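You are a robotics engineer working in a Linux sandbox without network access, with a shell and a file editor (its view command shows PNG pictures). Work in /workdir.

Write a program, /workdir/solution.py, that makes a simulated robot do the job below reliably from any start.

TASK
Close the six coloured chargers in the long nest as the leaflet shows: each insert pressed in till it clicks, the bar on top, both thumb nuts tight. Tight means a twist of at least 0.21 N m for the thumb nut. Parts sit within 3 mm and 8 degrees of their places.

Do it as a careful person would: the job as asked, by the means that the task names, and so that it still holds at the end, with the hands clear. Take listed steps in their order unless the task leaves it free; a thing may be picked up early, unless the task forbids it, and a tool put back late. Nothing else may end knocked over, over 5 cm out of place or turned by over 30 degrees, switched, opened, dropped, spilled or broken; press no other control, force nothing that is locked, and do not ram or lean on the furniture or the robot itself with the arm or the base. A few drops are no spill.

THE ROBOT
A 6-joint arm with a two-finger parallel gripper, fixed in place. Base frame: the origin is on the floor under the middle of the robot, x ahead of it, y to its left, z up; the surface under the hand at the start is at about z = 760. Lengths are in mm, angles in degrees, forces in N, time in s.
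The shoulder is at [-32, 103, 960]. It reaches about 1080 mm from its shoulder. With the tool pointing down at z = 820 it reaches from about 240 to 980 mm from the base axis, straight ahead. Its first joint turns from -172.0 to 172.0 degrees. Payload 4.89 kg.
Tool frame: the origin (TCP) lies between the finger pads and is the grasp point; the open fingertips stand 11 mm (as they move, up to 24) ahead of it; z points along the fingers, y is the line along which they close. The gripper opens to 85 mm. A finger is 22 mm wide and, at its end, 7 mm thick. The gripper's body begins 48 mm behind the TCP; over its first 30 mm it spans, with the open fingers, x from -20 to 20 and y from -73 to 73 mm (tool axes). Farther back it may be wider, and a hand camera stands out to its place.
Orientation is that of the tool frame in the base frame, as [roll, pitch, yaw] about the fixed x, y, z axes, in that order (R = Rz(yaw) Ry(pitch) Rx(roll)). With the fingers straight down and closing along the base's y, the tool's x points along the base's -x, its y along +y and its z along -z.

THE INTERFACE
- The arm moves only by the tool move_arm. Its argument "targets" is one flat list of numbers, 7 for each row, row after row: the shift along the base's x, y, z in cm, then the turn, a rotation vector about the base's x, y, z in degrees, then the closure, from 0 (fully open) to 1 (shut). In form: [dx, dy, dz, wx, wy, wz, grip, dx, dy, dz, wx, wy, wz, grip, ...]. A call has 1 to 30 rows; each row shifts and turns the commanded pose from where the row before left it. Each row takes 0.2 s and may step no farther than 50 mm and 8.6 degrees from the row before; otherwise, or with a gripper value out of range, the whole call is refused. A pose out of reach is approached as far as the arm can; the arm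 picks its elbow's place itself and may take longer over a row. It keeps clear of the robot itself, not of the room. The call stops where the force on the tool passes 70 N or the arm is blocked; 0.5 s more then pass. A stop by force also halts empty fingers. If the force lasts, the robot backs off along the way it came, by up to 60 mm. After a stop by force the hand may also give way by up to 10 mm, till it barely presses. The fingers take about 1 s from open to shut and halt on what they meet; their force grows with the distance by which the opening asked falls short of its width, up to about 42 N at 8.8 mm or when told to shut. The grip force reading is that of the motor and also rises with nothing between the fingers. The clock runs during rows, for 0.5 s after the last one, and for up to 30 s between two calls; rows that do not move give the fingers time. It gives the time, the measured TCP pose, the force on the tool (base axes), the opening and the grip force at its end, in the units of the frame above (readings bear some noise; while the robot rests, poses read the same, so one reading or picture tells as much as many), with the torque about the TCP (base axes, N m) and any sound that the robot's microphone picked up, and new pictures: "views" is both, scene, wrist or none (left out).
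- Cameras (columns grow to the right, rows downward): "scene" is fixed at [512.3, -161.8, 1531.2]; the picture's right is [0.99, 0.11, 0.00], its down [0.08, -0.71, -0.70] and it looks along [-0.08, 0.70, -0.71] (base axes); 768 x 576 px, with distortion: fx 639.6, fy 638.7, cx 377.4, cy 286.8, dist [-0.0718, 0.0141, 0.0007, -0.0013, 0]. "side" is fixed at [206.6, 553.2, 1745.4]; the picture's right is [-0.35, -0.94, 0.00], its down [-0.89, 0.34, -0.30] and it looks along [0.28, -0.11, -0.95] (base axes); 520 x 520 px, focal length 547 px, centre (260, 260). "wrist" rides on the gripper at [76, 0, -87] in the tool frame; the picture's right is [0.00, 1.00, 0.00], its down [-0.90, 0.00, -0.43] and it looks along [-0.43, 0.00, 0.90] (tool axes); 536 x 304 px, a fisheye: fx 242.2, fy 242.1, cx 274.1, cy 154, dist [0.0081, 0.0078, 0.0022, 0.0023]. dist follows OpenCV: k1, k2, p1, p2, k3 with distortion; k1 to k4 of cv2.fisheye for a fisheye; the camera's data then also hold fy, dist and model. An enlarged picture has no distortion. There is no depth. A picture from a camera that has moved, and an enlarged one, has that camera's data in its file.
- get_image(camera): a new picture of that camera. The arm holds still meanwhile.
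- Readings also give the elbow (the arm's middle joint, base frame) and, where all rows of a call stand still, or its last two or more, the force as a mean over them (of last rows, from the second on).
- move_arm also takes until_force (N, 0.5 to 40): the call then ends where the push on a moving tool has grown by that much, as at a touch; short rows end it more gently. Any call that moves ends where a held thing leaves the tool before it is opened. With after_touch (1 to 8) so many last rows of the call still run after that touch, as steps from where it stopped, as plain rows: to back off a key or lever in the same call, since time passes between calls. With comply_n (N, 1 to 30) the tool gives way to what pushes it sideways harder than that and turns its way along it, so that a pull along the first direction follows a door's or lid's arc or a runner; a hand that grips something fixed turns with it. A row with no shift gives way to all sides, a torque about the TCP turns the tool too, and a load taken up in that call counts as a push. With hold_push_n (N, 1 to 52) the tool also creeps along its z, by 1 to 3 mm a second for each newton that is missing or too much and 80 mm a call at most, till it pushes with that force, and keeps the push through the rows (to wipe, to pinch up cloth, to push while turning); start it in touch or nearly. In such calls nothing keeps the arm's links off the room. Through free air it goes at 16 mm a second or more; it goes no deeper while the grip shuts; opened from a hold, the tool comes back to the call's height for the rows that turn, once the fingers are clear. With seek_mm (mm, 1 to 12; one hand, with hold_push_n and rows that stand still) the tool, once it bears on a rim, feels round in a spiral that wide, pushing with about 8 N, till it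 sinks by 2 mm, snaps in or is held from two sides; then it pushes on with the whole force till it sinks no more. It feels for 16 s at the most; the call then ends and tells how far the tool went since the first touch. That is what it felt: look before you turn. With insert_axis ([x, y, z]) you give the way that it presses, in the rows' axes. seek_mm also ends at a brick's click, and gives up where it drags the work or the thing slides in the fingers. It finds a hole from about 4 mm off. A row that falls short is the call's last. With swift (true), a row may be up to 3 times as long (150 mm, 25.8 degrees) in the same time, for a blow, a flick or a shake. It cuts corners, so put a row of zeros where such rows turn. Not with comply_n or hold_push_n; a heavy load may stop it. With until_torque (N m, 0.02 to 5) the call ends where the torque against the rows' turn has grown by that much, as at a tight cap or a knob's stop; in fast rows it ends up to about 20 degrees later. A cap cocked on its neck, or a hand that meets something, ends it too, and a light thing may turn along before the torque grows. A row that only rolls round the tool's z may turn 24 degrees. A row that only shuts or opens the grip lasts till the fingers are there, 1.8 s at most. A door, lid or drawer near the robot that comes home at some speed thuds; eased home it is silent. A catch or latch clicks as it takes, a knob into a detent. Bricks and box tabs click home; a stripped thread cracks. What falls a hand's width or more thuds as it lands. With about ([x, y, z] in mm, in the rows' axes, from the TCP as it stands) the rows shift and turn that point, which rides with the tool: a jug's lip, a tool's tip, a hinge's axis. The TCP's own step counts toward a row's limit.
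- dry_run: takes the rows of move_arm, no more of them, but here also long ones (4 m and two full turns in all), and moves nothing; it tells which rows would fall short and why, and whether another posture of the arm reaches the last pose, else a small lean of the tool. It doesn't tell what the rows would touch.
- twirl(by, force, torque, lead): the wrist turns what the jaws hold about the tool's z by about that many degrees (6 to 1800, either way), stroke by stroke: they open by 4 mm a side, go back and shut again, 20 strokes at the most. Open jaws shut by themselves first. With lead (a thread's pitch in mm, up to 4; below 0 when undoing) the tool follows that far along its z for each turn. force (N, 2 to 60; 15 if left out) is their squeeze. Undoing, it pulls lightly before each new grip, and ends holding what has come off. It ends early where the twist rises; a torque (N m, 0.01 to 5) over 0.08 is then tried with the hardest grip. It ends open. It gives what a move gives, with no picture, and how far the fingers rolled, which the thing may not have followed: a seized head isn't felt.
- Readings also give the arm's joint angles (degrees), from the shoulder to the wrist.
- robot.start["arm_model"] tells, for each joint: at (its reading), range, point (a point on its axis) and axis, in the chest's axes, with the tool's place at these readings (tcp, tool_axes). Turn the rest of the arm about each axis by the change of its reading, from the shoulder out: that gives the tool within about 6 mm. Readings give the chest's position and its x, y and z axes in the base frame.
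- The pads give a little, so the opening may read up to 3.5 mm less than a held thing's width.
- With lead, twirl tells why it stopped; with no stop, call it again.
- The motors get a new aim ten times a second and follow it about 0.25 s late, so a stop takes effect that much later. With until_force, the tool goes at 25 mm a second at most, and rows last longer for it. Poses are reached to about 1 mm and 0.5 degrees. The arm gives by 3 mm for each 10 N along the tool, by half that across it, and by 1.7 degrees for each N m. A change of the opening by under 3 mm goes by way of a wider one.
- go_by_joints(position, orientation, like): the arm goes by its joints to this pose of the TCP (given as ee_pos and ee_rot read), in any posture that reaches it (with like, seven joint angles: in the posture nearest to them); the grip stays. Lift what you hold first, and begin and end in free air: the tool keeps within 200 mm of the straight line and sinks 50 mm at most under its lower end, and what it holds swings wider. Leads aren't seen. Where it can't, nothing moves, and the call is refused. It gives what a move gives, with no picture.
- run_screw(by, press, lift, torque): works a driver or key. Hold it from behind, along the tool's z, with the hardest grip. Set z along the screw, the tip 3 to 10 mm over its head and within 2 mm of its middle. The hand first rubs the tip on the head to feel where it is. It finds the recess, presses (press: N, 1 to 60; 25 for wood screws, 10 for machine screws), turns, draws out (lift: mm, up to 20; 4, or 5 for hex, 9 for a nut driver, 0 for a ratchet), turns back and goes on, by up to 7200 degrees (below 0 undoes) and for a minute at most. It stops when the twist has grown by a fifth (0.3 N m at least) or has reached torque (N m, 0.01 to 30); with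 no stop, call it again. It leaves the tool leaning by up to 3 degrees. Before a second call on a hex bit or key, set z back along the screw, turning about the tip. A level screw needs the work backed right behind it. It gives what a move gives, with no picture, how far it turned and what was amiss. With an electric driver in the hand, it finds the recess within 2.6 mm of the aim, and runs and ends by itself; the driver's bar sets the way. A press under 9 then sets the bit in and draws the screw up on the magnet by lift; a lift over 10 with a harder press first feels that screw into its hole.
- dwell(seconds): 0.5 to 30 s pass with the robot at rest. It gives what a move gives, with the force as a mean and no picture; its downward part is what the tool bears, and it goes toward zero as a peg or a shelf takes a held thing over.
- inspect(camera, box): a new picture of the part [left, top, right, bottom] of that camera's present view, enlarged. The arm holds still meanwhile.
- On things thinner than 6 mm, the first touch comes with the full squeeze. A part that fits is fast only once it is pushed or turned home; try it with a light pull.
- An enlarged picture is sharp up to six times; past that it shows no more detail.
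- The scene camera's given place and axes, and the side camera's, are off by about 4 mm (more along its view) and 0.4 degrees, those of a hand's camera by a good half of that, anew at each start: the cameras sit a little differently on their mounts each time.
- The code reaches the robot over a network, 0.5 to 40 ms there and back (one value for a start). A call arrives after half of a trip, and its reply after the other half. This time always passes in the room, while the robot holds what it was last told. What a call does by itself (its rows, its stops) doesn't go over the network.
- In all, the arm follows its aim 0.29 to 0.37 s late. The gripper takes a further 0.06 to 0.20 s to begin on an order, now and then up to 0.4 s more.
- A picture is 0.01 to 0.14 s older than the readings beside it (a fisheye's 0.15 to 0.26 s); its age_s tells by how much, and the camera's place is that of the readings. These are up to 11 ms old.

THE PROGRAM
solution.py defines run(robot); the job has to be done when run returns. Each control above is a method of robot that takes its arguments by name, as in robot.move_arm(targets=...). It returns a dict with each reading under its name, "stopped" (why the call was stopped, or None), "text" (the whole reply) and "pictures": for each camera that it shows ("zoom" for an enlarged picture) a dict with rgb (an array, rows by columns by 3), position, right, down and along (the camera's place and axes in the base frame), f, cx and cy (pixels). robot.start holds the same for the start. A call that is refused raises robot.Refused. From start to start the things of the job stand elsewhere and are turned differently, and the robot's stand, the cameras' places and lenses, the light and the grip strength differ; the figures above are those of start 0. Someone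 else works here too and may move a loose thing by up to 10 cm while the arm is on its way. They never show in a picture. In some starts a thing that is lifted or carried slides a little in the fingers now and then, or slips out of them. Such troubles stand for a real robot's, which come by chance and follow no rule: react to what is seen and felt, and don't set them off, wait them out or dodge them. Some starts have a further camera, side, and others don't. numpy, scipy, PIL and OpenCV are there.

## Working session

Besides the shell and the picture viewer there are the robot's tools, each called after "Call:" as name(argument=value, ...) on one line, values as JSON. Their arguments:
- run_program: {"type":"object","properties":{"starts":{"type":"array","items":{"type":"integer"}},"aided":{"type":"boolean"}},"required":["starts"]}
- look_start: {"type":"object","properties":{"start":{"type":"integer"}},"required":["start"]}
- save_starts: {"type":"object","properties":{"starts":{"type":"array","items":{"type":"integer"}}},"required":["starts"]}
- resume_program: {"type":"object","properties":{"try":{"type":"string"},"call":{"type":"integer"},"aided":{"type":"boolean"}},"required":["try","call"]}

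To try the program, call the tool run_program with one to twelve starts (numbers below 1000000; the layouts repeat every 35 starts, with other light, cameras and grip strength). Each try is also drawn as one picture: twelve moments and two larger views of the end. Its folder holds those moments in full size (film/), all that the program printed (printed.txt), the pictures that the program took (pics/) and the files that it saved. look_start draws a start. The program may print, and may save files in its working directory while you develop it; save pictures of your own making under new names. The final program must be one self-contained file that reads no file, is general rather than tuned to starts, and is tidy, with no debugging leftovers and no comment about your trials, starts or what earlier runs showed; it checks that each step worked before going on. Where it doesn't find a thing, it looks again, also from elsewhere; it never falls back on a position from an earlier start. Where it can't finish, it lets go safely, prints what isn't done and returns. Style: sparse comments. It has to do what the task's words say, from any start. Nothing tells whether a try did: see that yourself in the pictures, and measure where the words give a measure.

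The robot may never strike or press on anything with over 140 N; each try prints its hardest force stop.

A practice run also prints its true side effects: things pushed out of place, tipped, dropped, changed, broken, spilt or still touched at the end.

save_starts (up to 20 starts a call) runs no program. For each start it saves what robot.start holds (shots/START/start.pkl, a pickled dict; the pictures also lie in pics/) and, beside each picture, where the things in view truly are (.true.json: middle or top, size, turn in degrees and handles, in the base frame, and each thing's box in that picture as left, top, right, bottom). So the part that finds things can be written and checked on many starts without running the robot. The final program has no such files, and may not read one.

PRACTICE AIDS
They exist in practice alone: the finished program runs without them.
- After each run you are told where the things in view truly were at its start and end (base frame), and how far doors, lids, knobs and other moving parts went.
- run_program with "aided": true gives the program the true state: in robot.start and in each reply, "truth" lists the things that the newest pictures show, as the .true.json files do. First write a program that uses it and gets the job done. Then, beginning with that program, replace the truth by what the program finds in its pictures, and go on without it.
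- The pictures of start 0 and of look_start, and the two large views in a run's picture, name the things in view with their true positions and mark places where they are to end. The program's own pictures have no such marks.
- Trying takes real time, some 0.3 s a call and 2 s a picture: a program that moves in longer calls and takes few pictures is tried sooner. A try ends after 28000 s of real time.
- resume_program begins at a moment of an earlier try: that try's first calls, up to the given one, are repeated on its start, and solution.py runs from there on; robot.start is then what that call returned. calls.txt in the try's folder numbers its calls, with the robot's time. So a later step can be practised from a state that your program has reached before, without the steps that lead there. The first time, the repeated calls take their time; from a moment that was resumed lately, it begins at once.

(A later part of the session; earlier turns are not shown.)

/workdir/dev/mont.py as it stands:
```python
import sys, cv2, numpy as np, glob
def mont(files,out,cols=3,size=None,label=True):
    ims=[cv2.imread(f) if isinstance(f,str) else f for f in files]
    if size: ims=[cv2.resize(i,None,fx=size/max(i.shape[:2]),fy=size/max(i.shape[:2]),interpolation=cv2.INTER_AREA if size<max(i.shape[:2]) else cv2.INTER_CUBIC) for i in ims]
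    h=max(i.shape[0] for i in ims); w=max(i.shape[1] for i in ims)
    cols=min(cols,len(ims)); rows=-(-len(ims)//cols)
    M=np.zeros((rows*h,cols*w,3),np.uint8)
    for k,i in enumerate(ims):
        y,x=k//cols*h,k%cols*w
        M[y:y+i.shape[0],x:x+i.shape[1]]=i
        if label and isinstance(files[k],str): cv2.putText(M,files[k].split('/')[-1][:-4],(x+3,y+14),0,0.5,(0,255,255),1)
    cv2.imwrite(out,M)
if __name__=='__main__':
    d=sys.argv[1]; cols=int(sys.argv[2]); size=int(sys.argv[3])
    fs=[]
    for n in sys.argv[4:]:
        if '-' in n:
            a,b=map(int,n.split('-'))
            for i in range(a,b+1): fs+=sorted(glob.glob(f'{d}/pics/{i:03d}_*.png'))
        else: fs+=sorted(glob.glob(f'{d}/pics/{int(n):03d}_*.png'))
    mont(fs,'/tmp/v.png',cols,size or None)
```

```bash
cd /workdir && cat src/h_cell.py src/i_job.py
```

```text
# ---------------------------------------------------------------- looking

TILES = [(-200, -170), (-200, 70), (10, 70), (220, 70), (220, -170), (10, -170)]
OUTER_TILES = [(-110, -370), (-390, -280), (-400, -20), (400, -20), (390, -280), (110, -370)]
SURE, CARRY = 0.42, 190.0


class Cell:
    """What is known of the bench, and the ways to look at it."""

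    def __init__(self, robot):
        self.robot, self.arm = robot, Arm(robot)
        self.mount = Mount()
        self.lens = View(robot.start['pictures']['wrist'], Mount())
        self.eye = inv(self.arm.pose) @ self.lens.given
        self.bench, self.ground = BENCH, None
        self.tray = self.nest = self.leaflet = None
        self.loose, self.fitted = [], {}

    def things(self, without=None):
        known = [self.tray, self.nest, self.leaflet, *self.loose, *self.fitted.values()]
        return [thing for thing in known if thing and thing is not without]

    def relief(self, without=None):
        return self.ground.plus(self.things(without))

    def travel(self, goal, rest=0):
        """Goes up, over and down; raises if the arm is stopped on the way."""
        over = [self.arm.eased(raised(T, max(0.0, self.bench + CARRY - T[2, 3]))) for T in (self.arm.aim, goal)]
        stopped = self.arm.move(*over, goal, rest=rest)
        if stopped:
            raise Trouble(stopped)

    def zoom(self, point, half):
        local = apply(inv(self.arm.pose @ self.eye), point)
        reach = np.clip(self.lens.focal[0] * np.arctan(half / norm(local)), 45, self.lens.size[1] / 2 - 1)
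        middle = np.clip(self.lens.pixels(local), reach, self.lens.size - reach)
        reply = self.robot.inspect(camera='wrist', box=[int(v) for v in (*(middle - reach), *(middle + reach))])
        return View(reply['pictures']['zoom'], self.mount, self.arm.pose, self.arm.opening)

    def look(self, point, half, distance, toward=UP, subject=None):
        """A picture round the point, from as near to the given direction as reach and clear sight allow."""
        arm, focal, middle = self.arm, self.lens.focal[0], self.lens.centre[1]
        reach = max(45, focal * np.arctan(half / distance))
        rows = np.linspace(reach + 1, max(reach + 1, 172 - reach), 2)
        a, b, roll, row, scale = grid(span(1.2, 0.15), span(1.2, 0.15), span(165, 30), rows, [1, 1.25, 1.5]).T
        back = unit(unit(toward) + np.c_[a, b, 0 * a])
        pitch = angle(axis(self.eye, 'z'), UP) - np.degrees((middle - row) / focal)
        poses = arm.pose_at(point + back * distance * scale[:, None], -back, roll) @ rot('y', pitch) @ frame(-place(self.eye))
        cost = (3 * angle(back, toward) + 200 * scale + angle(axis(poses, 'z'), -UP)
                + np.abs(arm.posture(poses)[1] - arm.posture(arm.aim)[1]) / 6)
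        outline = apply(poses, np.r_[lifted(np.zeros((5, 2)), [20, -40, -100, -170, -240]), [place(self.eye)]])
        free = arm.reaches(poses, 10) & (outline[..., 2].min(1) > self.bench + (120 if self.ground else 300))
        if self.ground:
            relief = self.relief(subject)
            free &= relief.overlap(outline, 85) < -15
            if subject:
                cost += 100 * (relief.overlap(point + back[:, None] * np.arange(10, 100, 4)[:, None], 6) > 0)
        if not free.any():
            return None
        self.travel(poses[np.where(free, cost, np.inf).argmin()], rest=2)
        return self.zoom(point, half)

    def looks(self, *wishes):
        return [view for view in (self.look(*wish) for wish in wishes) if view]

    def find_fixtures(self):
        """Finds the tray, the nest and the leaflet from high above."""
        scene = View(self.robot.start['pictures']['scene'], Mount())
        aim, guess = aimed_at(scene, BENCH), find_large(TRAY, BENCH + TRAY_HEIGHT, [scene], 550)[1]
        centres = [guess.middle + 60 * unit(self.arm.base - guess.middle) * [1, 1, 0]] if guess else []
        centres += [aim + offset for offset in ((0, 0, 0), (250, 0, 0), (0, 250, 0), (-250, 0, 0), (0, -250, 0))]
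        views, tray, nest = [], (0.0, None), (0.0, None)
        for centre in centres:
            for view in self.looks((centre, 320, 480)):
                views.append(view)
                tray = max(tray, find_large(TRAY, BENCH + TRAY_HEIGHT, [view], 350), key=lambda found: found[0])
                nest = max(nest, find_large(NEST, BENCH + NEST_HEIGHT, [view], 350), key=lambda found: found[0])
                note('fixtures', tray[0], nest[0], views=[view], things=[tray[1], nest[1]])
            if tray[0] > 0.33 and nest[0] > 0.6:
                break
        else:
            raise Trouble('the nest or the tray was not found')
        self.tray, self.nest = tray[1], nest[1]
        foot = self.tray.pose @ shift(45, 160, -TRAY_HEIGHT)
        self.leaflet = fit(Thing(LEAFLET, foot @ rot('x', 60)), views, (), (12, 10, 0, 1, 0, 2), foot, (25, 10, 4))
        self.ground = Relief(np.r_[place(self.tray.pose)[:2] - Relief.SIZE / 2, self.bench])
        return views

    def measure_nest(self, overviews):
        """Fits the nest closely, with the hand camera's mount, and turns it so that its sticker is at -y."""
        nest = self.nest
        views = self.looks(*((apply(nest.pose, 70 * along * X), 110, 270, UP + 0.5 * across * axis(nest.pose, 'y'))
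                             for along, across in ((-1, -1), (-1, 1), (1, 1), (1, -1))))
        fit(nest, views + overviews, (), (3, 3, 2, 0.2, 0.2, 1), reaches=(6, 3, 1.5, 1.5), mount=self.mount)
        sides = [sticker_seen(nest.pose @ rot('z', turn), views) for turn in (0, 180)]
        note('nest', place(nest.pose), rating(nest, views), sides, place(self.mount.error), views=views, things=[nest])
        if rating(nest, views) < 0.5 or max(sides) < 2 * min(sides) + 0.1:
            raise Trouble('the front of the nest was not made out')
        nest.pose = flat(*place(nest.pose), heading(axis(nest.pose, 'x')) + 180 * np.argmax(sides))
        self.bench = self.ground.origin[2] = nest.pose[2, 3] - NEST_HEIGHT

    def survey(self, shapes, wide=False):
        """Looks over the bench for the loose parts and for what else stands there."""
        self.arm.ask(MAX_OPENING)
        views = self.looks(*((apply(self.tray.pose, np.r_[tile, -TRAY_HEIGHT]), 175, 420)
                             for tile in TILES + OUTER_TILES * wide))
        fit(self.tray, views, self.things(), (3, 3, 1, 0, 0, 1))
        fit(self.leaflet, views, (), (3, 3, 0, 1, 0, 1), self.leaflet.pose @ rot('x', -60))
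        self.loose = []
        found = find_parts([shape for shape in shapes if shape is not BAR], views, self.bench, self.tray, self.nest,
                           self.things())
        found += find_bar(views, self.bench, self.things()) if BAR in shapes else []
        for score, part in found:
            if not any(thing.shape is part.shape and norm(thing.middle - part.middle) < 15 for thing in self.things()):
                part.score = score
                self.loose.append(part)
        likely = [thing for thing in self.things() if thing.score > SURE]
        self.ground = clutter(self.ground.origin, views, likely)
        note('survey', [(t.shape.name, round(t.score, 2), apply(inv(self.tray.pose), t.middle).round()) for t in self.loose],
             views=views, things=self.things())

    def study(self, part):
        """Fits a part closely from two sides; returns the views, or nothing if the part is not there."""
        across = unit(np.cross(axis(part.pose, 'x'), UP))
        if part.shape is BAR:
            views = self.looks(*((apply(part.pose, 120 * side * X), 70, 250, UP + 0.3 * side * across) for side in (1, -1)))
        else:
            views = self.looks(*((part.middle, 45, 240, UP + 0.5 * side * across, part) for side in (1, -1)))
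        turns = [(0, 0, 0)] + [size * way for size in (18, -18, 38, -38) for way in np.eye(3)] * (part.shape is not BAR)
        part.score, thing = best_fit(part.shape, part.pose @ about((0, 0, 0), turns), views, self.things(part),
                                     (2, 2, 2, 1, 0.5, 1) if part.shape is BAR else (2, 2, 2, 6, 6, 5), (5, 2.5, 1.3), 0.62)
        note('study', part.shape.name, part.score, thing.middle, angle(axis(thing.pose, 'z'), UP), views=views, things=[thing])
        if part.score < SURE:
            return []
        part.pose = thing.pose
        return views
# ---------------------------------------------------------------- the job

SEARCH = [(0, 0), (0, 0), (1.5, 0), (-1.5, 0), (0, 1.5), (0, -1.5), (2, 2), (-2, -2), (2, -2), (-2, 2)]
TWIST, PITCH = 0.3, 1.25


class Seat:
    """A place in the nest: how high above it a part enters, and how high it may end."""

    def __init__(self, name, shape, x, z, entry, allowance):
        self.name, self.shape, self.x, self.z, self.entry, self.allowance = name, shape, x, z, entry, allowance


STEPS = [[Seat(f'{colour} casing {k + 1}', CASINGS[colour], POCKETS[k], 24, 33, 3.5) for k, colour in enumerate(ORDER)],
         [Seat(f'insert {k + 1}', INSERT, x, 27, 37, 21) for k, x in enumerate(POCKETS)],
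         [Seat('bar', BAR, 0, 40, 24, 3.5)],
         [Seat(f'thumb nut {k + 1}', NUT, x, 62.5, 6, 2.8) for k, x in enumerate((-STUD, STUD))]]


class Job(Cell):
    def __init__(self, robot):
        super().__init__(robot)
        self.held, self.rejected = None, []

    def open_seats(self):
        return [seat for step in STEPS for seat in step if seat not in self.fitted]

    def targets(self, seat):
        """The poses in which a part is right in its seat."""
        pose = self.nest.pose @ shift(seat.x, 0, seat.z)
        if seat.shape is INSERT:
            casing = self.fitted[STEPS[0][STEPS[1].index(seat)]].pose
            skew = (heading(axis(casing, 'x')) - heading(axis(pose, 'x'))) % 180
            return [flat(*place(casing)[:2], pose[2, 3], heading(axis(pose, 'x')) + skew)]
        turns = {BAR: (0, 180), NUT: range(0, 360, 60)}.get(seat.shape, (90, -90))
        return [pose @ rot('z', turn) for turn in turns]

    def sits(self, part, seat):
        for target in self.targets(seat):
            error = inv(target) @ part.pose
            if (norm(place(error)[:2]) < 3.5 and -9 < error[2, 3] < 6
                    and (angle(axis(error, 'z'), UP) if part.shape is NUT else norm(turn_of(error))) < 9):
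                return True
        return False

    def pick(self, part, grasp, views):
        """Takes the part after a last look at it, and lifts it clear."""
        arm, others = self.arm, self.things(part)
        arm.ask(grasp.opening)
        self.travel(arm.eased(backed_off(grasp.pose, HOVER)), rest=2)
        view = self.zoom(part.middle, 80 if part.shape is BAR else 36)
        before = part.pose
        fit(part, views + [view], others, (1, 1, 1, 1, 1, 1), reaches=(2.5, 1.3))
        note('last look', rating(part, [view], others), place(part.pose) - place(before), views=[view], things=[part])
        if rating(part, [view], others) < 0.3:
            raise Trouble(f'the {part.shape.name} is no longer there')
        goal = frame(apply(part.pose, grasp.sides.contact) - apply(before, grasp.sides.contact)) @ grasp.pose
        arm.settle(frame(place(goal) - place(grasp.pose)) @ arm.aim, 0.8)
        if arm.feel(goal, 5, 4):
            if arm.pose[2, 3] > goal[2, 3] + 2.5:
                raise Trouble(f'the fingers met something above the {part.shape.name}')
            arm.move(raised(arm.aim, 0.6))
        arm.grip(0)
        if abs(arm.opening - grasp.sides.width) > (2.5 if grasp.sides.exact else 4.5):
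            arm.grip(grasp.opening)
            raise Trouble(f'the {part.shape.name} was not gripped')
        self.loose.remove(part)
        self.held = Thing(part.shape, grasp.held(part, arm.pose))
        note('gripped', place(arm.pose) - place(goal), arm.opening)
        stopped = arm.move(arm.eased(backed_off(arm.aim, HOVER)), step=14)
        if stopped:
            raise Trouble(stopped)

    def measure_hold(self, grasp):
        """Corrects the part's pose in the hand from a picture, as it may have slid."""
        arm, shape, contact = self.arm, self.held.shape, grasp.sides.contact
        if abs(arm.opening - grasp.sides.width) > 4.5:
            raise Trouble(f'the {shape.name} has slipped')
        expected = arm.pose @ self.held.pose
        view = self.zoom(apply(expected, shape.middle), 70 if shape is BAR else 34)
        basis = arm.pose @ frame(apply(self.held.pose, contact))
        spread = (0, 0.2, 2, 0.5, 1, 0.3) if shape is BAR else (2, 0.3, 2, 1.5 + abs(grasp.lean), 4, 1.5)
        found = []
        for x, z, pitch in [(0, 0, 0)] + [(x, z, pitch) for pitch in (0, 15, -15, 30, -30) for x, z in ((3, 3), (-3, 3))]:
            start = basis @ shift(x, 0, z) @ rot('y', pitch) @ inv(basis) @ expected
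            thing = fit(Thing(shape, start), [view], (), spread, basis, (4, 2, 1.2))
            found.append((rating(thing, [view]), thing))
            if found[-1][0] > 0.6:
                break
        score, thing = max(found, key=lambda f: f[0])
        note('hold', score, len(found), place(inv(basis) @ thing.pose @ inv(expected) @ basis),
             turn_of(inv(basis) @ thing.pose @ inv(expected) @ basis), views=[view], things=[thing])
        if score > 0.3:
            self.held.pose = inv(arm.pose) @ thing.pose

    def let_go(self, opening):
        self.arm.grip(opening)
        self.held = None
        self.arm.move(self.arm.eased(backed_off(self.arm.aim, 40)), step=20)

    def put(self, grasp, seat, target):
        """Lowers the held part into its seat, trying beside it where it catches."""
        arm, above = self.arm, seat.entry + 9
        self.travel(raised(target @ inv(self.held.pose), above), rest=2)
        for dx, dy in SEARCH:
            self.measure_hold(grasp)
            if seat.shape is NUT:
                target = frame(place(target)) @ rot('z', heading(axis(arm.pose @ self.held.pose, 'x')))
            goal = target @ shift(dx, dy) @ inv(self.held.pose)
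            if not np.isfinite(grasp.sides.landing(goal[None], self.relief(), arm, seat.allowance + 3)[0]):
                raise Trouble(f'the {seat.shape.name} has turned in the fingers')
            arm.move(raised(goal, above))
            arm.settle(raised(goal, above))
            bottom = raised(arm.aim, -above - 3)
            for force in (3, 8):
                arm.feel(bottom, force)
                height = (arm.pose @ self.held.pose)[2, 3] - target[2, 3]
                note('lowered', (dx, dy), force, height, (place(arm.pose) - place(goal))[:2])
                if not seat.allowance < height < seat.entry - 5:
                    break
            if abs(arm.opening - grasp.sides.width) > 4.5:
                raise Trouble(f'the {seat.shape.name} has slipped')
            if height < seat.allowance:
                return self.let_go(grasp.sides.width + RELEASE)
            arm.move(raised(goal, above), step=15, rest=2)
        raise Trouble(f'the {seat.name} does not go in')

    def parking_places(self, part, relief):
        """Poses, in the part's present attitude, on clear ground between the fixtures; roomiest first."""
        tray, front = self.tray.pose, apply(inv(self.tray.pose), self.nest.corners)[:, 1].min()
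        lowest = np.r_[part.middle[:2], part.corners[:, 2].min()]
        if part.shape is BAR:
            spots = apply(tray, grid([0], span(60, 6), [0]))
            skew = (heading(axis(tray, 'x')) - heading(axis(part.pose, 'x')) + 90) % 180 - 90
            poses = frame(spots) @ rot('z', skew) @ frame(-lowest) @ part.pose
            outline = apply(poses, grid(span(160, 8), span(13, 13), [0]))
            return poses[relief.under(outline, 8).max(1) < TRAY_HEIGHT + 3]
        spots = apply(tray, grid(span(270, 10), np.arange(front - 20, -100, 10), [0]))
        spots[:, 2] = self.bench
        room = sum(relief.under(spots, margin) == 0 for margin in (45, 55, 70, 90))
        order = np.argsort(0.002 * norm(spots - part.middle) - room)
        spots = spots[order][room[order] > 0][:120:20]
        poses = [frame(spot) @ rot('z', heading(self.arm.base - spot) - heading(axis(part.pose, 'z')) + turn)
                 @ frame(-lowest) @ part.pose for spot in spots for turn in (35, -35, 75, -75)]
        return np.reshape(poses, (-1, 4, 4))

    def set_down(self, pose):
        """Rests the held part at the pose, by touch, and lets go."""
        arm, shape = self.arm, self.held.shape
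        goal, opening = pose @ inv(self.held.pose), self.arm.opening
        self.travel(arm.eased(raised(goal, 25)))
        if not arm.feel(raised(goal, -12), 3):
            raise Trouble('there is no ground to set the part on')
        part = Thing(shape, arm.pose @ self.held.pose)
        self.let_go(opening + 10)
        self.loose.append(part)

    def park(self, part, places, views, relief):
        """Moves a part that can't go straight to its seat to where it can be taken better."""
        grasp = any_grasp(part, relief, self.arm)
        for pose in self.parking_places(part, relief) if grasp else []:
            tool = raised(pose @ inv(part.pose) @ grasp.pose, 1)[None]
            if (self.arm.reaches(tool)[0] and np.isfinite(near_hand(relief, self.arm, tool)[0])
                    and direct_grasp(Thing(part.shape, pose), places, relief, self.arm)):
                note('park', SIDES[part.shape].index(grasp.sides), grasp.cost, grasp.lean, grasp.opening, place(pose))
                self.pick(part, grasp, views)
                self.held.pose = inv(grasp.pose) @ part.pose
                self.set_down(pose)
                return True
        return False

    def fingertips_at(self, point, opening):
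        """The tool straight down with its fingertips at the point, closing along the nest."""
        poses = flat(*point, heading(axis(self.nest.pose, 'x')) + np.array([90, -90])) @ TOOL_DOWN
        return poses[np.abs(self.arm.posture(poses)[1]).argmin()] @ shift(z=-tip_ahead(opening))

    def press(self, seat):
        arm = self.arm
        goal = self.fingertips_at(place(self.targets(seat)[0]), 0)
        arm.ask(0)
        self.travel(raised(goal, 24), rest=3)
        for force in (15, 25, 36):
            arm.feel(raised(goal, -16), force)
            height = arm.pose[2, 3] - goal[2, 3]
            note('pressed', force, height, arm.sounds)
            arm.move(raised(goal, 30))
            if height < 3 and (force > 30 or any('snap' in sound or 'click' in sound for sound in arm.sounds)):
                return
        raise Trouble(f'the {seat.name} does not click in')

    def tighten(self, seat, height):
        """Runs the nut down until the twist is reached; `height` is that of its top over the nest."""
        arm = self.arm
        goal = self.fingertips_at(apply(self.nest.pose, np.array([seat.x, 0, height - 9.5])), 30)
        arm.ask(44)
        self.travel(raised(goal, 20))
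        arm.settle(raised(goal, 20))
        if arm.feel(raised(arm.aim, -20), 6):
            raise Trouble(f'the fingers met the {seat.name}')
        for _ in range(5):
            reply = arm.read(self.robot.twirl(by=1500, force=15, torque=TWIST, lead=PITCH))
            arm.aim = arm.pose.copy()
            arm.ask(max(arm.opening, 44))
            top = arm.pose[2, 3] - goal[2, 3] + height
            note('twirl', top, reply['text'])
            if reply['stopped']:
                break
        arm.move(raised(arm.aim, 40))
        if 'torque' not in (reply['stopped'] or ''):
            raise Trouble(f'the {seat.name} is not tight')

    def confirm(self):
        """Looks at the nest; forgets what is not in its seat."""
        views = self.looks((apply(self.nest.pose, 25 * UP), 170 if len(self.fitted) > 12 else 125, 300))
        fit(self.nest, views, self.things(), (1, 1, 0, 0, 0, 0.3))
        missing = []
        for seat, thing in self.fitted.items():
            if not any(self.fitted[other].pose[2, 3] > thing.pose[2, 3] + 1 and covers(self.fitted[other], thing.middle)
                       and other.shape is not NUT for other in self.fitted):
                fit(thing, views, self.things(), (1.5, 1.5, 0, 0, 0, 0 if thing.shape is NUT else 2), reaches=(4, 2))
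                thing.score = rating(thing, views, self.things())
                if thing.score < 0.3 or not self.sits(thing, seat):
                    missing.append(seat)
        note('confirm', rating(self.nest, views, self.things()),
             [(s.name, round(t.score, 2), place(inv(self.nest.pose @ shift(s.x, 0, s.z)) @ t.pose)) for s, t in self.fitted.items()],
             views=views, things=[self.nest, *self.fitted.values()])
        for seat in missing:
            del self.fitted[seat]
        if missing:
            raise Trouble(f'the {missing[0].name} is not in its seat')

    def finish(self, seat, pose):
        if seat.shape is INSERT:
            self.press(seat)
        elif seat.shape is NUT:
            self.tighten(seat, pose[2, 3] - self.nest.pose[2, 3])
            pose = shift(z=self.nest.pose[2, 3] + 56 - pose[2, 3]) @ pose
        self.fitted[seat] = Thing(seat.shape, pose)
        self.confirm()

    def advance(self, seats):
        """Brings one part into one of the seats, or nearer to it."""
        parts = [part for part in self.loose if any(seat.shape is part.shape for seat in seats)]
        parts.sort(key=lambda part: sum(norm(spot - part.middle) < 12 for spot in self.rejected) - part.score)
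        stuck = []
        for part in parts:
            likely = part.score > SURE
            views = self.study(part)
            if not views:
                self.loose.remove(part)
                self.rejected.append(part.middle)
                if likely:
                    raise Trouble(f'the {part.shape.name} is not where it was seen')
                continue
            choices = [(seat, target) for seat in seats if seat.shape is part.shape for target in self.targets(seat)]
            for seat, target in choices:
                if self.sits(part, seat):
                    self.loose.remove(part)
                    return self.finish(seat, target)
            choices = [(seat, target) for seat, target in choices
                       if all(other is part or other.score < SURE or norm(other.middle - place(target)) > 32
                              for other in self.loose)]
            if self.bring(part, choices, views, self.relief(part)):
                return None
            stuck.append((part, choices, views))
        for part, choices, views in stuck:
            if self.bring(part, choices, views, Relief(self.ground.origin).plus(self.things(part))):
                return None
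        raise Trouble(f'no {seats[0].shape.name} was found that can be taken')

    def bring(self, part, choices, views, relief):
        places = [target for _, target in choices]
        plan = direct_grasp(part, places, relief, self.arm)
        if not plan:
            return self.park(part, places, views, relief)
        grasp, (seat, target) = plan[0], choices[plan[1]]
        note('direct', seat.name, SIDES[part.shape].index(grasp.sides), grasp.cost, angle(axis(grasp.pose, 'z'), -UP), grasp.lean, grasp.opening)
        self.arm.sounds.clear()
        self.pick(part, grasp, views)
        self.put(grasp, seat, target)
        self.finish(seat, target)
        return True

    def free_hand(self):
        """Rises, and sets down whatever is still in the fingers."""
        arm = self.arm
        arm.move(arm.eased(backed_off(arm.aim, 30)), step=15)
        if self.held and arm.opening > 4:
            part = Thing(self.held.shape, arm.pose @ self.held.pose)
            for pose in self.parking_places(part, self.relief()):
                if arm.reaches(pose @ inv(self.held.pose)):
                    return self.set_down(pose)
        self.held = None
        return arm.move(arm.eased(raised(arm.aim, max(0.0, self.bench + CARRY - arm.aim[2, 3]))))

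    def run(self):
        self.measure_nest(self.find_fixtures())
        troubles, progress, lost = 0, 0, True
        for _ in range(90):
            seats = next(filter(None, ([seat for seat in step if seat not in self.fitted] for step in STEPS)), None)
            if not seats or troubles > 7:
                break
            try:
                if lost:
                    if troubles:
                        self.free_hand()
                    self.survey({seat.shape for seat in self.open_seats()}, wide=troubles > 1)
                    lost = False
                self.advance(seats)
                if len(self.fitted) > progress:
                    troubles, progress = 0, len(self.fitted)
            except Trouble as trouble:
                print('Looking again:', trouble)
                note('TROUBLE', trouble)
                troubles, lost = troubles + 1, True


def run(robot):
    job = Job(robot)
    try:
        job.run()
    except Trouble as trouble:
        print('Stopped:', trouble)
    job.free_hand()
    left = [seat.name for seat in job.open_seats()]
    print('Not done: ' + ', '.join(left) if left else 'Done: six chargers closed and clamped.')
```

View /workdir/start0/pics/000_scene.png

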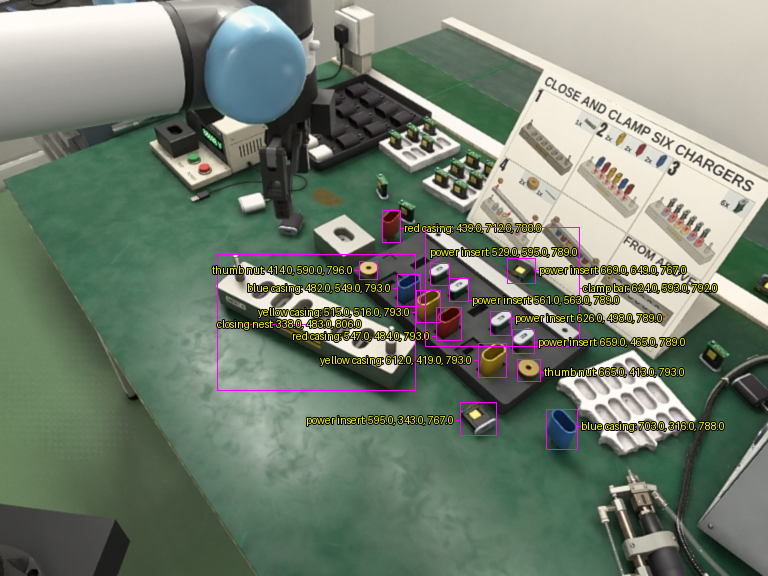

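View /workdir/start0/pics/000_side.png

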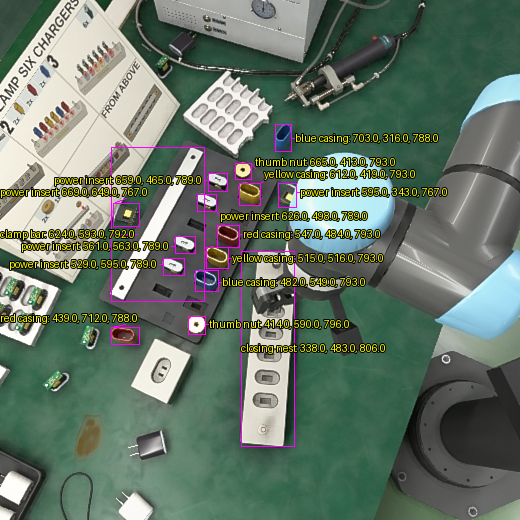

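```bash
cd /workdir && cat dev/note.py dev/build.py dev/lib.py; ls dev runs; cat dev/e11.py; grep -v '^      \.' runs/016_start0/log.txt | cut -c1-400 | head -80
```

```text
import os, pickle, time
np.set_printoptions(suppress=True, linewidth=200, precision=2, legacy='1.25')
_log = open('log.txt', 'w'); _n = [0, 0.0, 0]; os.makedirs('dbg', exist_ok=True)
def note(*a, reply=None, aim=None, views=None, things=()):
    if reply is not None:
        _n[1] = reply['time']; _n[2] += 1
        print('      . t=%.1f' % reply['time'], reply['ee_pos'], reply['ee_rot'], 'err', None if aim is None else np.array(reply['ee_pos']) - place(aim), 'F', reply['contact_force'], 'w', reply['width'], (reply.get('stopped') or '')[:110], reply.get('heard', ''), file=_log, flush=True)
        return
    tag = ''
    if views:
        _n[0] += 1; tag = '[%03d]' % _n[0]; ims = []
        for view in views:
            img = view.rgb[..., ::-1].copy()
            for t in things:
                if t is None: continue
                p = apply(t.pose, t.shape.contours(apply(inv(t.pose), place(view.camera)))[0]); p = p[view.shows(p)]
                for u in view.project(p): cv2.circle(img, tuple(np.rint(u * 8).astype(int)), 8, (255, 0, 255), -1, cv2.LINE_AA, 3)
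            ims.append(cv2.resize(img, (536, 536)) if img.shape[:2] != (536, 536) else img)
        while len(ims) > 3 and len(ims) % 3: ims.append(0 * ims[0])
        cv2.imwrite('dbg/%03d_%s.jpg' % (_n[0], a[0].replace(' ', '_')), np.vstack([np.hstack(ims[k:k + 3]) for k in range(0, len(ims), 3)]))
        pickle.dump(([(cv2.imencode('.jpg', v.rgb, [1, 97])[1], {k: x for k, x in v.__dict__.items() if k not in ('rgb', 'mount')}, v.mount.error) for v in views], [(t.shape.name, t.pose) for t in things if t]), open('dbg/%03d.pkl' % _n[0], 'wb'))
    print('t=%.0f cpu=%.0f' % (_n[1], time.process_time()), tag, *[round(float(x), 2) if isinstance(x, (float, np.floating)) else x for x in a], file=_log, flush=True)
import ast, glob, sys
files = sorted(glob.glob('/workdir/src/*.py'))
parts = [open(f).read().strip('\n') + '\n' for f in files]
if sys.argv[1:] == ['final']:
    text = '\n\n'.join(parts); lines = text.split('\n'); drop = set()
    for node in ast.walk(ast.parse(text)):
        if isinstance(node, ast.Expr) and isinstance(node.value, ast.Call) and getattr(node.value.func, 'id', '') == 'note':
            drop |= set(range(node.lineno - 1, node.end_lineno))
    text = '\n'.join(l for k, l in enumerate(lines) if k not in drop)
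else:
    parts.insert(1, open('/workdir/dev/note.py').read())
    text = '\n\n'.join(parts + [open(f'/workdir/dev/{n}.py').read() for n in sys.argv[1:]])
compile(text, 'solution.py', 'exec'); open('/workdir/solution.py', 'w').write(text); print(len(text.split('\n')), 'lines')
import sys, json, glob, pickle, numpy as np, cv2
sys.path.insert(0,'/workdir/dev')
from mont import mont
np.set_printoptions(suppress=True,linewidth=170,precision=2)
def load_pic(png):
    d=json.load(open(png[:-4]+'.json')); d['rgb']=cv2.imread(png)[...,::-1].copy()
    for k in ('position','right','down','along'): d[k]=np.array(d[k],float)
    return d
def truth(s):
    T={}
    for f in glob.glob(f'/workdir/shots/{s}/pics/*.true.json'):
        for t in json.load(open(f))['things']: T[(t['name'],tuple(t['centre']))]=t
    return list(T.values())
def source(*names): return '\n\n'.join(open(f'/workdir/src/{n}.py').read().rstrip('\n')+'\n' for n in names)
def data(run):
    s,C,T,out=pickle.load(open(f'/workdir/runs/{run}/data.pkl','rb'))
    for o in out: o[2]['rgb']=cv2.imdecode(o[2]['rgb'],1)
    return s,C,T,out
def overlay(thing,view,others=(),img=None,col=(255,0,255),k=1):
    import builtins
    G=sys._getframe(1).f_globals
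    img=cv2.resize(view.rgb[...,::-1],None,fx=k,fy=k,interpolation=cv2.INTER_CUBIC) if img is None else img
    p=thing.shape.contours(G['apply'](G['inv'](thing.pose),G['place'](view.camera)))[0]
    p=G['apply'](thing.pose,p); p=p[view.shows(p,G['neighbours'](thing,others))]
    for u in view.project(p): cv2.circle(img,tuple(np.rint(((u+.5)*k-.5)*8).astype(int)),9,col,-1,cv2.LINE_AA,3)
    return img
dev:
base.py
build.py
devhead.py
e1.py
e10.py
e11.py
e2.py
e3.py
e4.py
e5.py
e6.py
e7.py
e8.py
e9.py
layouts.pkl
lib.py
mont.py
note.py
vis0.py

runs:
002_start0
003_start0
004_start0
005_start0
006_start0
007_start1
007_start2
007_start3
007_start4
008_start0
009_start0
010_start0
011_start0
012_start0
013_start0
015_start1
015_start12
015_start13
015_start15
015_start18
015_start2
015_start4
015_start5
015_start6
015_start8
016_start0
017_start0
def run(robot):
    a=Arm(robot); P=lambda *x: print(*x,file=_log,flush=True)
    for k in range(4):
        r=robot.move_arm(targets=[0.0049,0.049,0,0,0,0.0049,0]*30); P('tiny',r['ee_pos'],r['ee_rot'])
    a.read(r); a.aim=a.pose.copy()
    for k in range(4):
        a.move(flat(450,500,950,20+k)@TOOL_DOWN,rest=2); a.move(flat(600,400,950,-100)@TOOL_DOWN@rot('y',25),rest=2)
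    a.move(flat(411,427,1080,-12)@rot('y',-12)@rot('x',180))
    T=flat(183,362,1080,-4)@rot('y',-12)@rot('x',180); P(a.posture(T))
    rows=[]; aim=a.aim
    for Q in a.path(a.aim,T): rows+=[*(place(Q)-place(aim))/10,*turn_of(Q@inv(aim)),0]; aim=Q
    rows=[float(v) for v in rows]
    P(robot.dry_run(targets=rows)['text']); r=robot.move_arm(targets=rows); P(r['text']); a.read(r); a.aim=a.pose.copy()
    a.move(flat(650,400,1100,40)@TOOL_DOWN)
    for d in (880,890,895,900,905,910):
        T=flat(60+d*np.cos(.75),d*np.sin(.75),870,40)@TOOL_DOWN
        rows=[]; aim=a.aim
        for Q in a.path(a.aim,T): rows+=[*(place(Q)-place(aim))/10,*turn_of(Q@inv(aim)),0]; aim=Q
        P(d,a.posture(T),robot.dry_run(targets=[float(v) for v in rows])['text'][:400])
t=3 cpu=2 [001] fixtures 0.43 0.93
t=20 cpu=3 [002] nest [337.93 482.54 800.81] 0.96 [0.0, 1.0] [-1.51 -0.7   1.97]
t=38 cpu=33 [003] survey [('insert', 0.88, array([-24.,  -0.,   1.])), ('yellow casing', 0.88, array([115., -66.,   5.])), ('insert', 0.86, array([-70.,   0.,   1.])), ('blue casing', 0.83, array([-69., -66.,   6.])), ('yellow casing', 0.8, array([-23., -66.,   6.])), ('insert', 0.78, array([114.,   1.,   1.])), ('blue casing', 0.74, array([251., -75.,   1.])), ('insert', 0.73, array([69.,  0.,  1
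t=73 cpu=33 [004] study yellow casing 0.91 [612.95 418.23 792.8 ] 0.29
t=73 cpu=33  direct yellow casing 3 1 15.09 0.29 0.0 51.3
t=81 cpu=34 [005] last look 0.79 [-0.12  0.02  0.16]
t=89 cpu=34  TROUBLE the yellow casing was not gripped
t=109 cpu=62 [006] survey [('yellow casing', 0.88, array([115., -68.,   5.])), ('insert', 0.87, array([-24.,   0.,   1.])), ('blue casing', 0.82, array([-69., -66.,   6.])), ('insert', 0.78, array([-70.,   1.,   1.])), ('insert', 0.76, array([69., -0.,  1.])), ('blue casing', 0.75, array([251., -75.,   0.])), ('yellow casing', 0.73, array([-23., -66.,   5.])), ('insert', 0.72, array([114.,   1.,  
t=142 cpu=62 [007] study yellow casing 0.92 [611.53 417.04 793.17] 0.41
t=174 cpu=88 [008] study blue casing 0.83 [482.61 548.17 793.3 ] 0.68
t=195 cpu=103 [009] study blue casing 0.85 [703.1  315.52 787.86] 0.15
t=219 cpu=121 [010] study yellow casing 0.92 [514.96 515.88 793.31] 0.34
t=240 cpu=136 [011] study red casing 0.91 [547.82 482.99 793.17] 0.76
t=240 cpu=136  direct red casing 6 1 15.23 0.76 0.0 51.3
t=244 cpu=136 [012] last look 0.5 [0.   0.01 0.  ]
t=253 cpu=136  TROUBLE the red casing was not gripped
t=292 cpu=202 [013] survey [('insert', 0.9, array([-24.,  -0.,   1.])), ('yellow casing', 0.88, array([115., -68.,   6.])), ('blue casing', 0.82, array([-69., -66.,   6.])), ('blue casing', 0.77, array([251., -75.,   0.])), ('insert', 0.76, array([69.,  1.,  1.])), ('thumb nut', 0.74, array([156., -33.,   5.])), ('insert', 0.73, array([-69.,   1.,   1.])), ('yellow casing', 0.73, array([-23., -66.
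t=328 cpu=202 [014] study yellow casing 0.89 [611.03 417.43 793.21] 0.27
t=364 cpu=282 [015] study blue casing 0.84 [482.1  548.34 793.12] 0.08
t=364 cpu=282  direct blue casing 5 1 45.5 30.0 0.0 51.3
t=368 cpu=283 [016] last look 0.84 [0.04 0.06 0.01]
t=377 cpu=283  TROUBLE the fingers met something above the blue casing
t=417 cpu=391 [017] survey [('yellow casing', 0.89, array([115., -68.,   6.])), ('insert', 0.88, array([-24.,  -0.,   2.])), ('blue casing', 0.82, array([-70., -66.,   6.])), ('yellow casing', 0.8, array([-23., -66.,   6.])), ('insert', 0.78, array([-70.,   1.,   1.])), ('insert', 0.76, array([69., -0.,  1.])), ('blue casing', 0.76, array([252., -75.,   1.])), ('thumb nut', 0.73, array([156., -33.
t=454 cpu=392 [018] study yellow casing 0.92 [611.31 417.32 793.23] 0.11
t=454 cpu=393  direct yellow casing 3 0 0.03 0.11 0.0 32.4
t=460 cpu=393 [019] last look 0.66 [0.03 0.09 0.05]
t=472 cpu=393  TROUBLE the yellow casing was not gripped
t=509 cpu=395  TROUBLE stopped in row 19: the force on the tool passed its limit at 70 N (the readings are from after the stop); the commanded pose is now the measured one
t=543 cpu=397  TROUBLE stopped in row 21: the force on the tool passed its limit at 82 N (the readings are from after the stop); the commanded pose is now the measured one
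t=576 cpu=398  TROUBLE stopped in row 20: the force on the tool passed its limit at 70 N (the readings are from after the stop); the commanded pose is now the measured one
t=610 cpu=400  TROUBLE stopped in row 21: the force on the tool passed its limit at 99 N (the readings are from after the stop); the commanded pose is now the measured one
```

```bash
cd /workdir && cat runs/017_start0/log.txt | cut -c1-700 | head -60
```

```text
      . t=0.0 [343.4, 433.6, 1076.6] [180.0, 0.0, 180.0] err None F [0.1, -0.8, -0.4] w 85.1  
tiny [343.2, 449.4, 1076.8] [180.0, 0.0, 180.0]
tiny [343.4, 462.8, 1077.2] [180.0, 0.0, 180.0]
tiny [343.7, 478.2, 1076.7] [180.0, 0.0, 180.0]
tiny [343.2, 492.9, 1076.7] [180.0, 0.0, 180.0]
      . t=26.9 [343.2, 492.9, 1076.7] [180.0, 0.0, 180.0] err [-0.2 59.3  0.1] F [-0.5, 0.7, 0.1] w 85.1  
      . t=28.9 [449.8, 500.4, 950.2] [179.8, 0.1, -160.1] err [-0.2  0.4  0.2] F [-0.1, -0.6, -0.3] w 85.1  
      . t=33.2 [600.9, 401.5, 948.3] [-179.9, -25.1, 79.9] err [ 0.9  1.5 -1.7] F [0.2, 0.5, -0.4] w 85.1  
      . t=37.6 [449.9, 501.5, 949.9] [-179.9, -0.2, -158.9] err [-0.1  1.5 -0.1] F [-0.1, 0.0, 0.7] w 85.1  
      . t=41.9 [600.9, 400.8, 949.7] [179.8, -25.0, 80.2] err [ 0.9  0.8 -0.3] F [0.1, 0.0, 0.1] w 85.1  
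      . t=46.3 [450.5, 500.2, 951.0] [-179.8, -0.1, -158.0] err [0.5 0.2 1. ] F [0.9, -0.1, 0.4] w 85.1  
      . t=50.6 [600.0, 401.8, 949.4] [-179.9, -25.0, 80.1] err [ 0.   1.8 -0.6] F [0.0, 0.1, 0.4] w 85.1  
      . t=55.0 [450.7, 500.2, 950.8] [-179.9, 0.0, -157.1] err [0.7 0.2 0.8] F [0.4, -0.5, 0.1] w 85.1  
      . t=59.3 [600.0, 401.7, 950.1] [-179.9, -24.9, 80.2] err [0.  1.7 0.1] F [0.5, -0.2, 0.7] w 85.1  
      . t=66.0 [438.8, 425.9, 1061.1] [-170.7, -5.8, -51.6] err [ 0.8   2.76 -0.33] F [-0.5, 0.3, 0.3] w 85.1  
      . t=67.8 [411.4, 429.6, 1079.5] [179.9, -12.0, -11.9] err [ 0.4  2.6 -0.5] F [0.4, -0.8, 0.5] w 85.1  
(390.7938407916484, -118.87151964313499)
would fall short: row 6 (row 6: the arm would meet the robot's body; short by 34.0 mm and 2.0 degrees; no clear posture reaches the last pose from here; it does with the tool turned by [15.0, -1.0, 3.0] degrees about the base axes)
time: 69.7
ee_pos: [217.9, 373.2, 1079.8]
ee_rot: [-179.8, -12.1, -6.3]
contact_force: [-0.4, -0.3, 1.1]
moment: [-0.02, 0.02, -0.01]
width: 85.1
finger_force: 0.1
joint angles: [54.2, -15.9, 0.0, 115.2, 105.4, 100.4, -120.1]
elbow: [-11.6, -90.0, 1368.2]
out of reach, approached as far as the arm can: row 6 (row 6: the arm would meet the robot's body; short by 36.0 mm and 2.0 degrees)
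joints allow a turn about the tool's z of: [290.0, -50.0]
chest position: [0.0, -0.0, 960.2]
chest axes: [[1.0, 0.0, 0.0], [0.0, 1.0, 0.0], [0.0, 0.0, 1.0]]
      . t=69.7 [217.9, 373.2, 1079.8] [-179.8, -12.1, -6.3] err [-193.1  -53.8   -0.2] F [-0.4, -0.3, 1.1] w 85.1  
      . t=74.5 [650.2, 400.1, 1100.4] [179.7, 0.1, -139.8] err [0.2 0.1 0.4] F [0.2, 0.1, 0.0] w 85.1  
880 (32.471146622890046, -5.787384087494037) every row is in reach
890 (22.543245931152796, -5.6882051149784125) every row is in reach
895 (17.578497245396647, -5.63945634195714) every row is in reach
900 (12.613231345266058, -5.591255398144994) every row is in reach
905 (7.647459106178189, -5.543593065850477) every row is in reach
910 (2.6811911087779663, -5.496460333794733) every row is in reach
```

```bash
cd /workdir && cat runs/016_start0/log.txt | cut -c1-220 | sed -n 1,75p
```

```text
      . t=0.0 [343.4, 433.6, 1076.6] [180.0, 0.0, 180.0] err None F [0.1, -0.8, -0.4] w 85.1  
      . t=3.4 [576.8, 505.4, 1145.1] [-179.9, -22.9, 170.9] err [1.16 0.84 0.14] F [0.4, -0.3, 0.2] w 85.1  
t=3 cpu=2 [001] fixtures 0.43 0.93
      . t=8.1 [440.0, 471.5, 976.3] [-167.4, 11.7, 93.4] err [-0.27 -0.27  0.88] F [0.2, -0.9, -0.6] w 85.1  
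      . t=11.4 [352.9, 337.0, 928.7] [176.3, -37.7, 72.7] err [ 0.07 -0.97  0.57] F [-0.2, 0.6, -0.1] w 85.1  
      . t=16.9 [289.0, 472.0, 975.3] [165.9, 11.0, -147.7] err [ 1.51 -1.49  0.31] F [-1.1, -1.0, 0.8] w 85.1  
      . t=20.1 [347.8, 617.4, 930.7] [-168.3, -35.7, -142.4] err [ 0.47 -0.72  1.03] F [0.2, -0.7, 0.0] w 85.1  
t=20 cpu=3 [002] nest [337.93 482.54 800.81] 0.96 [0.0, 1.0] [-1.51 -0.7   1.97]
      . t=22.9 [363.8, 606.7, 1080.1] [-180.0, -11.9, -141.6] err [ 2.69 -1.08  0.25] F [-0.5, 0.0, 0.6] w 85.1  
      . t=27.0 [523.5, 694.3, 1079.8] [-179.9, -11.7, 125.8] err [ 1.68 -1.52 -0.05] F [0.0, 0.6, -0.1] w 85.1  
      . t=29.6 [656.3, 537.5, 1079.3] [-180.0, -12.1, 111.4] err [-0.39 -1.72 -0.55] F [-0.2, -0.7, -0.5] w 85.1  
      . t=32.4 [792.6, 383.8, 1083.2] [180.0, -11.9, 97.3] err [ 1.95 -2.19  3.35] F [0.5, 0.7, 0.0] w 85.1  
      . t=35.3 [614.4, 217.2, 1080.2] [180.0, -11.8, 88.8] err [ 3.18 -0.    0.35] F [-0.7, -0.2, 0.4] w 85.1  
      . t=38.0 [485.2, 370.5, 1079.9] [-179.9, -11.7, 108.0] err [2.73 0.71 0.05] F [-0.2, -0.6, 0.1] w 85.1  
t=38 cpu=33 [003] survey [('insert', 0.88, array([-24.,  -0.,   1.])), ('yellow casing', 0.88, array([115., -66.,   5.])), ('insert', 0.86, array([-70.,   0.,   1.])), ('blue casing', 0.83, array([-69., -66.,   6.])), ('
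      . t=69.7 [648.9, 296.2, 911.4] [-158.5, -16.0, 79.2] err [ 1.27 -1.8   2.02] F [0.7, 0.8, 0.0] w 85.1  
      . t=72.8 [590.6, 427.6, 930.5] [173.3, 6.5, 119.7] err [ 1.22  0.4  -0.58] F [0.6, -0.5, 1.2] w 85.1  
t=73 cpu=33 [004] study yellow casing 0.91 [612.95 418.23 792.8 ] 0.29
t=73 cpu=33  direct yellow casing 3 1 15.09 0.29 0.0 51.3
      . t=79.9 [613.7, 415.1, 857.3] [179.8, -0.1, -45.2] err [ 0.89 -3.26 -0.73] F [-0.7, -0.4, -0.6] w 51.4  
      . t=80.8 [613.6, 415.0, 857.4] [179.8, -0.1, -45.2] err [ 0.79 -3.36 -0.63] F [1.2, -0.7, 0.3] w 51.4  
t=81 cpu=34 [005] last look 0.79 [-0.12  0.02  0.16]
      . t=82.2 [612.8, 417.3, 858.6] [179.8, -0.1, -45.2] err [ 0.43 -2.56  0.18] F [0.2, 0.7, -0.8] w 51.4  
      . t=83.6 [612.8, 418.6, 858.1] [179.8, -0.1, -45.2] err [ 0.47 -1.79 -0.11] F [-0.3, 0.1, -0.4] w 51.4  
      . t=85.9 [612.2, 416.7, 830.4] [179.8, -0.1, -45.2] err [-0.51 -1.67  0.22] F [0.3, 0.0, 0.4] w 51.4  
      . t=87.4 [612.2, 416.7, 830.5] [179.8, -0.1, -45.2] err [-0.51 -1.67  0.32] F [-0.1, -0.2, 0.7] w 36.5  
      . t=88.7 [612.2, 416.7, 830.5] [179.8, -0.1, -45.2] err [-0.51 -1.67  0.32] F [-0.6, -0.3, 0.6] w 51.5  
t=89 cpu=34  TROUBLE the yellow casing was not gripped
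      . t=89.8 [613.6, 416.2, 860.0] [179.8, -0.1, -45.2] err [ 0.89 -2.17 -0.18] F [0.4, 0.0, 0.6] w 51.5  
      . t=91.0 [613.1, 416.7, 950.9] [-180.0, -0.2, -45.2] err [ 0.39 -1.67  1.09] F [0.1, -0.5, 0.9] w 51.5  
      . t=95.3 [265.6, 585.7, 1080.6] [179.8, -12.0, -21.8] err [ 1.26 -2.13  0.99] F [0.2, -0.1, -0.4] w 85.5  
      . t=97.9 [429.1, 728.3, 1079.5] [179.7, -11.7, 6.0] err [-1.43 -2.71 -0.11] F [1.2, 0.3, -0.3] w 85.5  
      . t=100.6 [579.2, 593.1, 1080.4] [180.0, -11.9, -8.8] err [-0.08 -3.65  0.79] F [-0.3, -0.8, -0.2] w 85.5  
      . t=103.2 [732.6, 457.1, 1077.2] [179.6, -11.9, -22.7] err [ 1.19 -4.41 -2.41] F [0.9, -0.7, 0.1] w 85.5  
      . t=106.1 [564.6, 297.5, 1079.6] [179.7, -11.9, -31.5] err [-0.95 -1.92 -0.01] F [-0.7, -0.2, 0.6] w 85.5  
      . t=108.8 [409.3, 427.0, 1079.3] [179.7, -11.8, -12.4] err [-0.9  -3.53 -0.31] F [0.0, -0.3, 0.1] w 85.5  
t=109 cpu=62 [006] survey [('yellow casing', 0.88, array([115., -68.,   5.])), ('insert', 0.87, array([-24.,   0.,   1.])), ('blue casing', 0.82, array([-69., -66.,   6.])), ('insert', 0.78, array([-70.,   1.,   1.])), (
      . t=138.8 [624.7, 394.9, 931.3] [-176.9, 7.3, -37.8] err [ 1.42 -3.07 -0.14] F [-0.5, 0.5, -0.9] w 85.5  
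      . t=141.9 [492.2, 458.1, 906.2] [161.2, -19.1, 1.8] err [ 0.86 -4.44  0.47] F [0.1, -1.0, 0.4] w 85.5  
t=142 cpu=62 [007] study yellow casing 0.92 [611.53 417.04 793.17] 0.41
      . t=170.5 [488.3, 516.4, 931.3] [-170.2, 5.8, -24.9] err [ 0.66 -3.03  0.43] F [0.5, -0.5, 0.1] w 85.5  
      . t=173.8 [365.9, 571.6, 915.2] [156.2, -12.4, 17.9] err [ 1.29 -3.08  0.4 ] F [-0.2, 1.0, -0.1] w 85.5  
t=174 cpu=88 [008] study blue casing 0.83 [482.61 548.17 793.3 ] 0.68
      . t=191.9 [709.9, 344.1, 924.8] [167.0, 4.2, 8.8] err [-1.72 -3.94  0.51] F [0.0, 0.2, 0.6] w 85.5  
      . t=194.9 [577.3, 284.0, 901.6] [-161.2, -19.0, -9.4] err [-0.35 -1.48  1.14] F [0.5, -0.9, -0.2] w 85.5  
t=195 cpu=103 [009] study blue casing 0.85 [703.1  315.52 787.86] 0.15
      . t=215.8 [522.5, 485.8, 930.8] [-172.0, 6.3, -28.5] err [ 0.97 -3.88  0.09] F [-0.8, -0.5, -0.7] w 85.5  
      . t=219.0 [397.4, 542.4, 912.1] [157.1, -13.9, 14.2] err [ 1.28 -4.45 -0.03] F [-0.1, 0.1, 0.3] w 85.5  
t=219 cpu=121 [010] study yellow casing 0.92 [514.96 515.88 793.31] 0.34
      . t=236.8 [557.9, 457.9, 932.1] [-174.1, 6.6, -31.5] err [ 1.5  -2.37  0.71] F [-0.4, 0.1, 0.0] w 85.5  
      . t=240.0 [426.5, 513.0, 910.7] [158.6, -16.1, 10.2] err [-0.36 -4.85  1.06] F [-0.1, -0.4, -0.5] w 85.5  
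t=240 cpu=136 [011] study red casing 0.91 [547.82 482.99 793.17] 0.76
t=240 cpu=136  direct red casing 6 1 15.23 0.76 0.0 51.3
      . t=243.9 [547.2, 479.6, 859.9] [-179.8, -0.6, -45.0] err [-0.14 -3.6   1.51] F [0.5, 0.4, -0.1] w 51.1  
t=244 cpu=136 [012] last look 0.5 [0.   0.01 0.  ]
      . t=245.3 [547.5, 480.6, 858.7] [-179.8, -0.6, -45.0] err [ 0.08 -4.1   1.06] F [-0.3, -1.0, 0.3] w 51.1  
      . t=246.7 [547.7, 481.7, 858.5] [-179.8, -0.6, -45.0] err [ 0.35 -4.3   1.01] F [0.6, -0.5, -0.2] w 51.1  
      . t=248.0 [546.8, 483.1, 857.4] [-179.8, -0.6, -45.0] err [-0.38 -3.65 -0.04] F [-0.1, -0.3, 0.4] w 51.1  
      . t=250.1 [548.0, 479.5, 830.4] [-179.8, -0.6, -45.0] err [ 0.58 -3.76  0.  ] F [1.0, 0.6, 0.0] w 51.1  
      . t=251.6 [548.3, 479.7, 830.7] [-179.7, -0.6, -45.0] err [ 0.88 -3.56  0.3 ] F [1.4, 1.3, 0.6] w 36.5  
      . t=252.9 [548.1, 479.5, 830.4] [-179.7, -0.6, -45.0] err [ 0.68 -3.76  0.  ] F [-0.8, -0.8, -0.6] w 51.5  
t=253 cpu=136  TROUBLE the red casing was not gripped
      . t=254.1 [547.7, 479.5, 860.2] [-179.7, -0.6, -45.1] err [ 0.35 -3.7  -0.2 ] F [0.6, -1.0, 1.2] w 51.5  
      . t=255.2 [545.9, 480.6, 949.1] [-179.9, -0.8, -45.0] err [-1.45 -2.6  -0.71] F [0.9, 1.1, 0.4] w 51.5  
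      . t=259.0 [264.7, 583.0, 1078.6] [180.0, -11.6, -21.9] err [ 0.25 -4.89 -0.79] F [0.0, -0.2, 0.3] w 85.1  
      . t=261.7 [429.7, 726.7, 1078.6] [180.0, -11.8, 6.1] err [-1.01 -4.31 -0.79] F [-0.2, -0.2, 0.8] w 85.1  
      . t=264.3 [579.9, 593.4, 1078.6] [179.7, -11.8, -8.6] err [ 0.5  -3.29 -0.79] F [0.3, 0.6, 0.5] w 85.1  
      . t=267.0 [732.1, 457.6, 1079.1] [180.0, -11.8, -22.7] err [ 0.62 -3.8  -0.29] F [-0.3, -0.9, -0.1] w 85.1  
      . t=269.9 [565.3, 294.0, 1080.5] [-180.0, -11.8, -31.5] err [-0.26 -5.37  1.11] F [-0.2, -0.5, 0.8] w 85.1  
      . t=272.6 [411.0, 426.8, 1080.3] [179.7, -11.8, -12.6] err [ 0.73 -3.73  0.91] F [-1.0, 0.4, 0.0] w 85.1  
      . t=274.6 [225.5, 371.1, 1079.1] [-180.0, -12.0, -4.1] err [42.73  8.43 -0.29] F [-1.2, 0.4, -0.3] w 85.1  
      . t=277.5 [97.7, 607.2, 1077.3] [-179.9, -11.8, 25.0] err [42.2  10.17 -2.09] F [0.6, 0.7, -0.6] w 85.1  
      . t=280.4 [270.7, 802.0, 1077.2] [-179.8, -11.8, 17.3] err [41.62  7.14 -2.19] F [0.6, 0.0, -0.1] w 85.1  
      . t=285.6 [843.9, 292.4, 1078.6] [-179.8, -11.9, -40.3] err [42.15 10.05 -0.79] F [0.0, -0.3, -0.4] w 85.1  
      . t=288.5 [662.1, 124.6, 1076.8] [-179.8, -11.8, -54.6] err [41.81  8.92 -2.59] F [0.5, -0.3, -0.7] w 85.1  
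```

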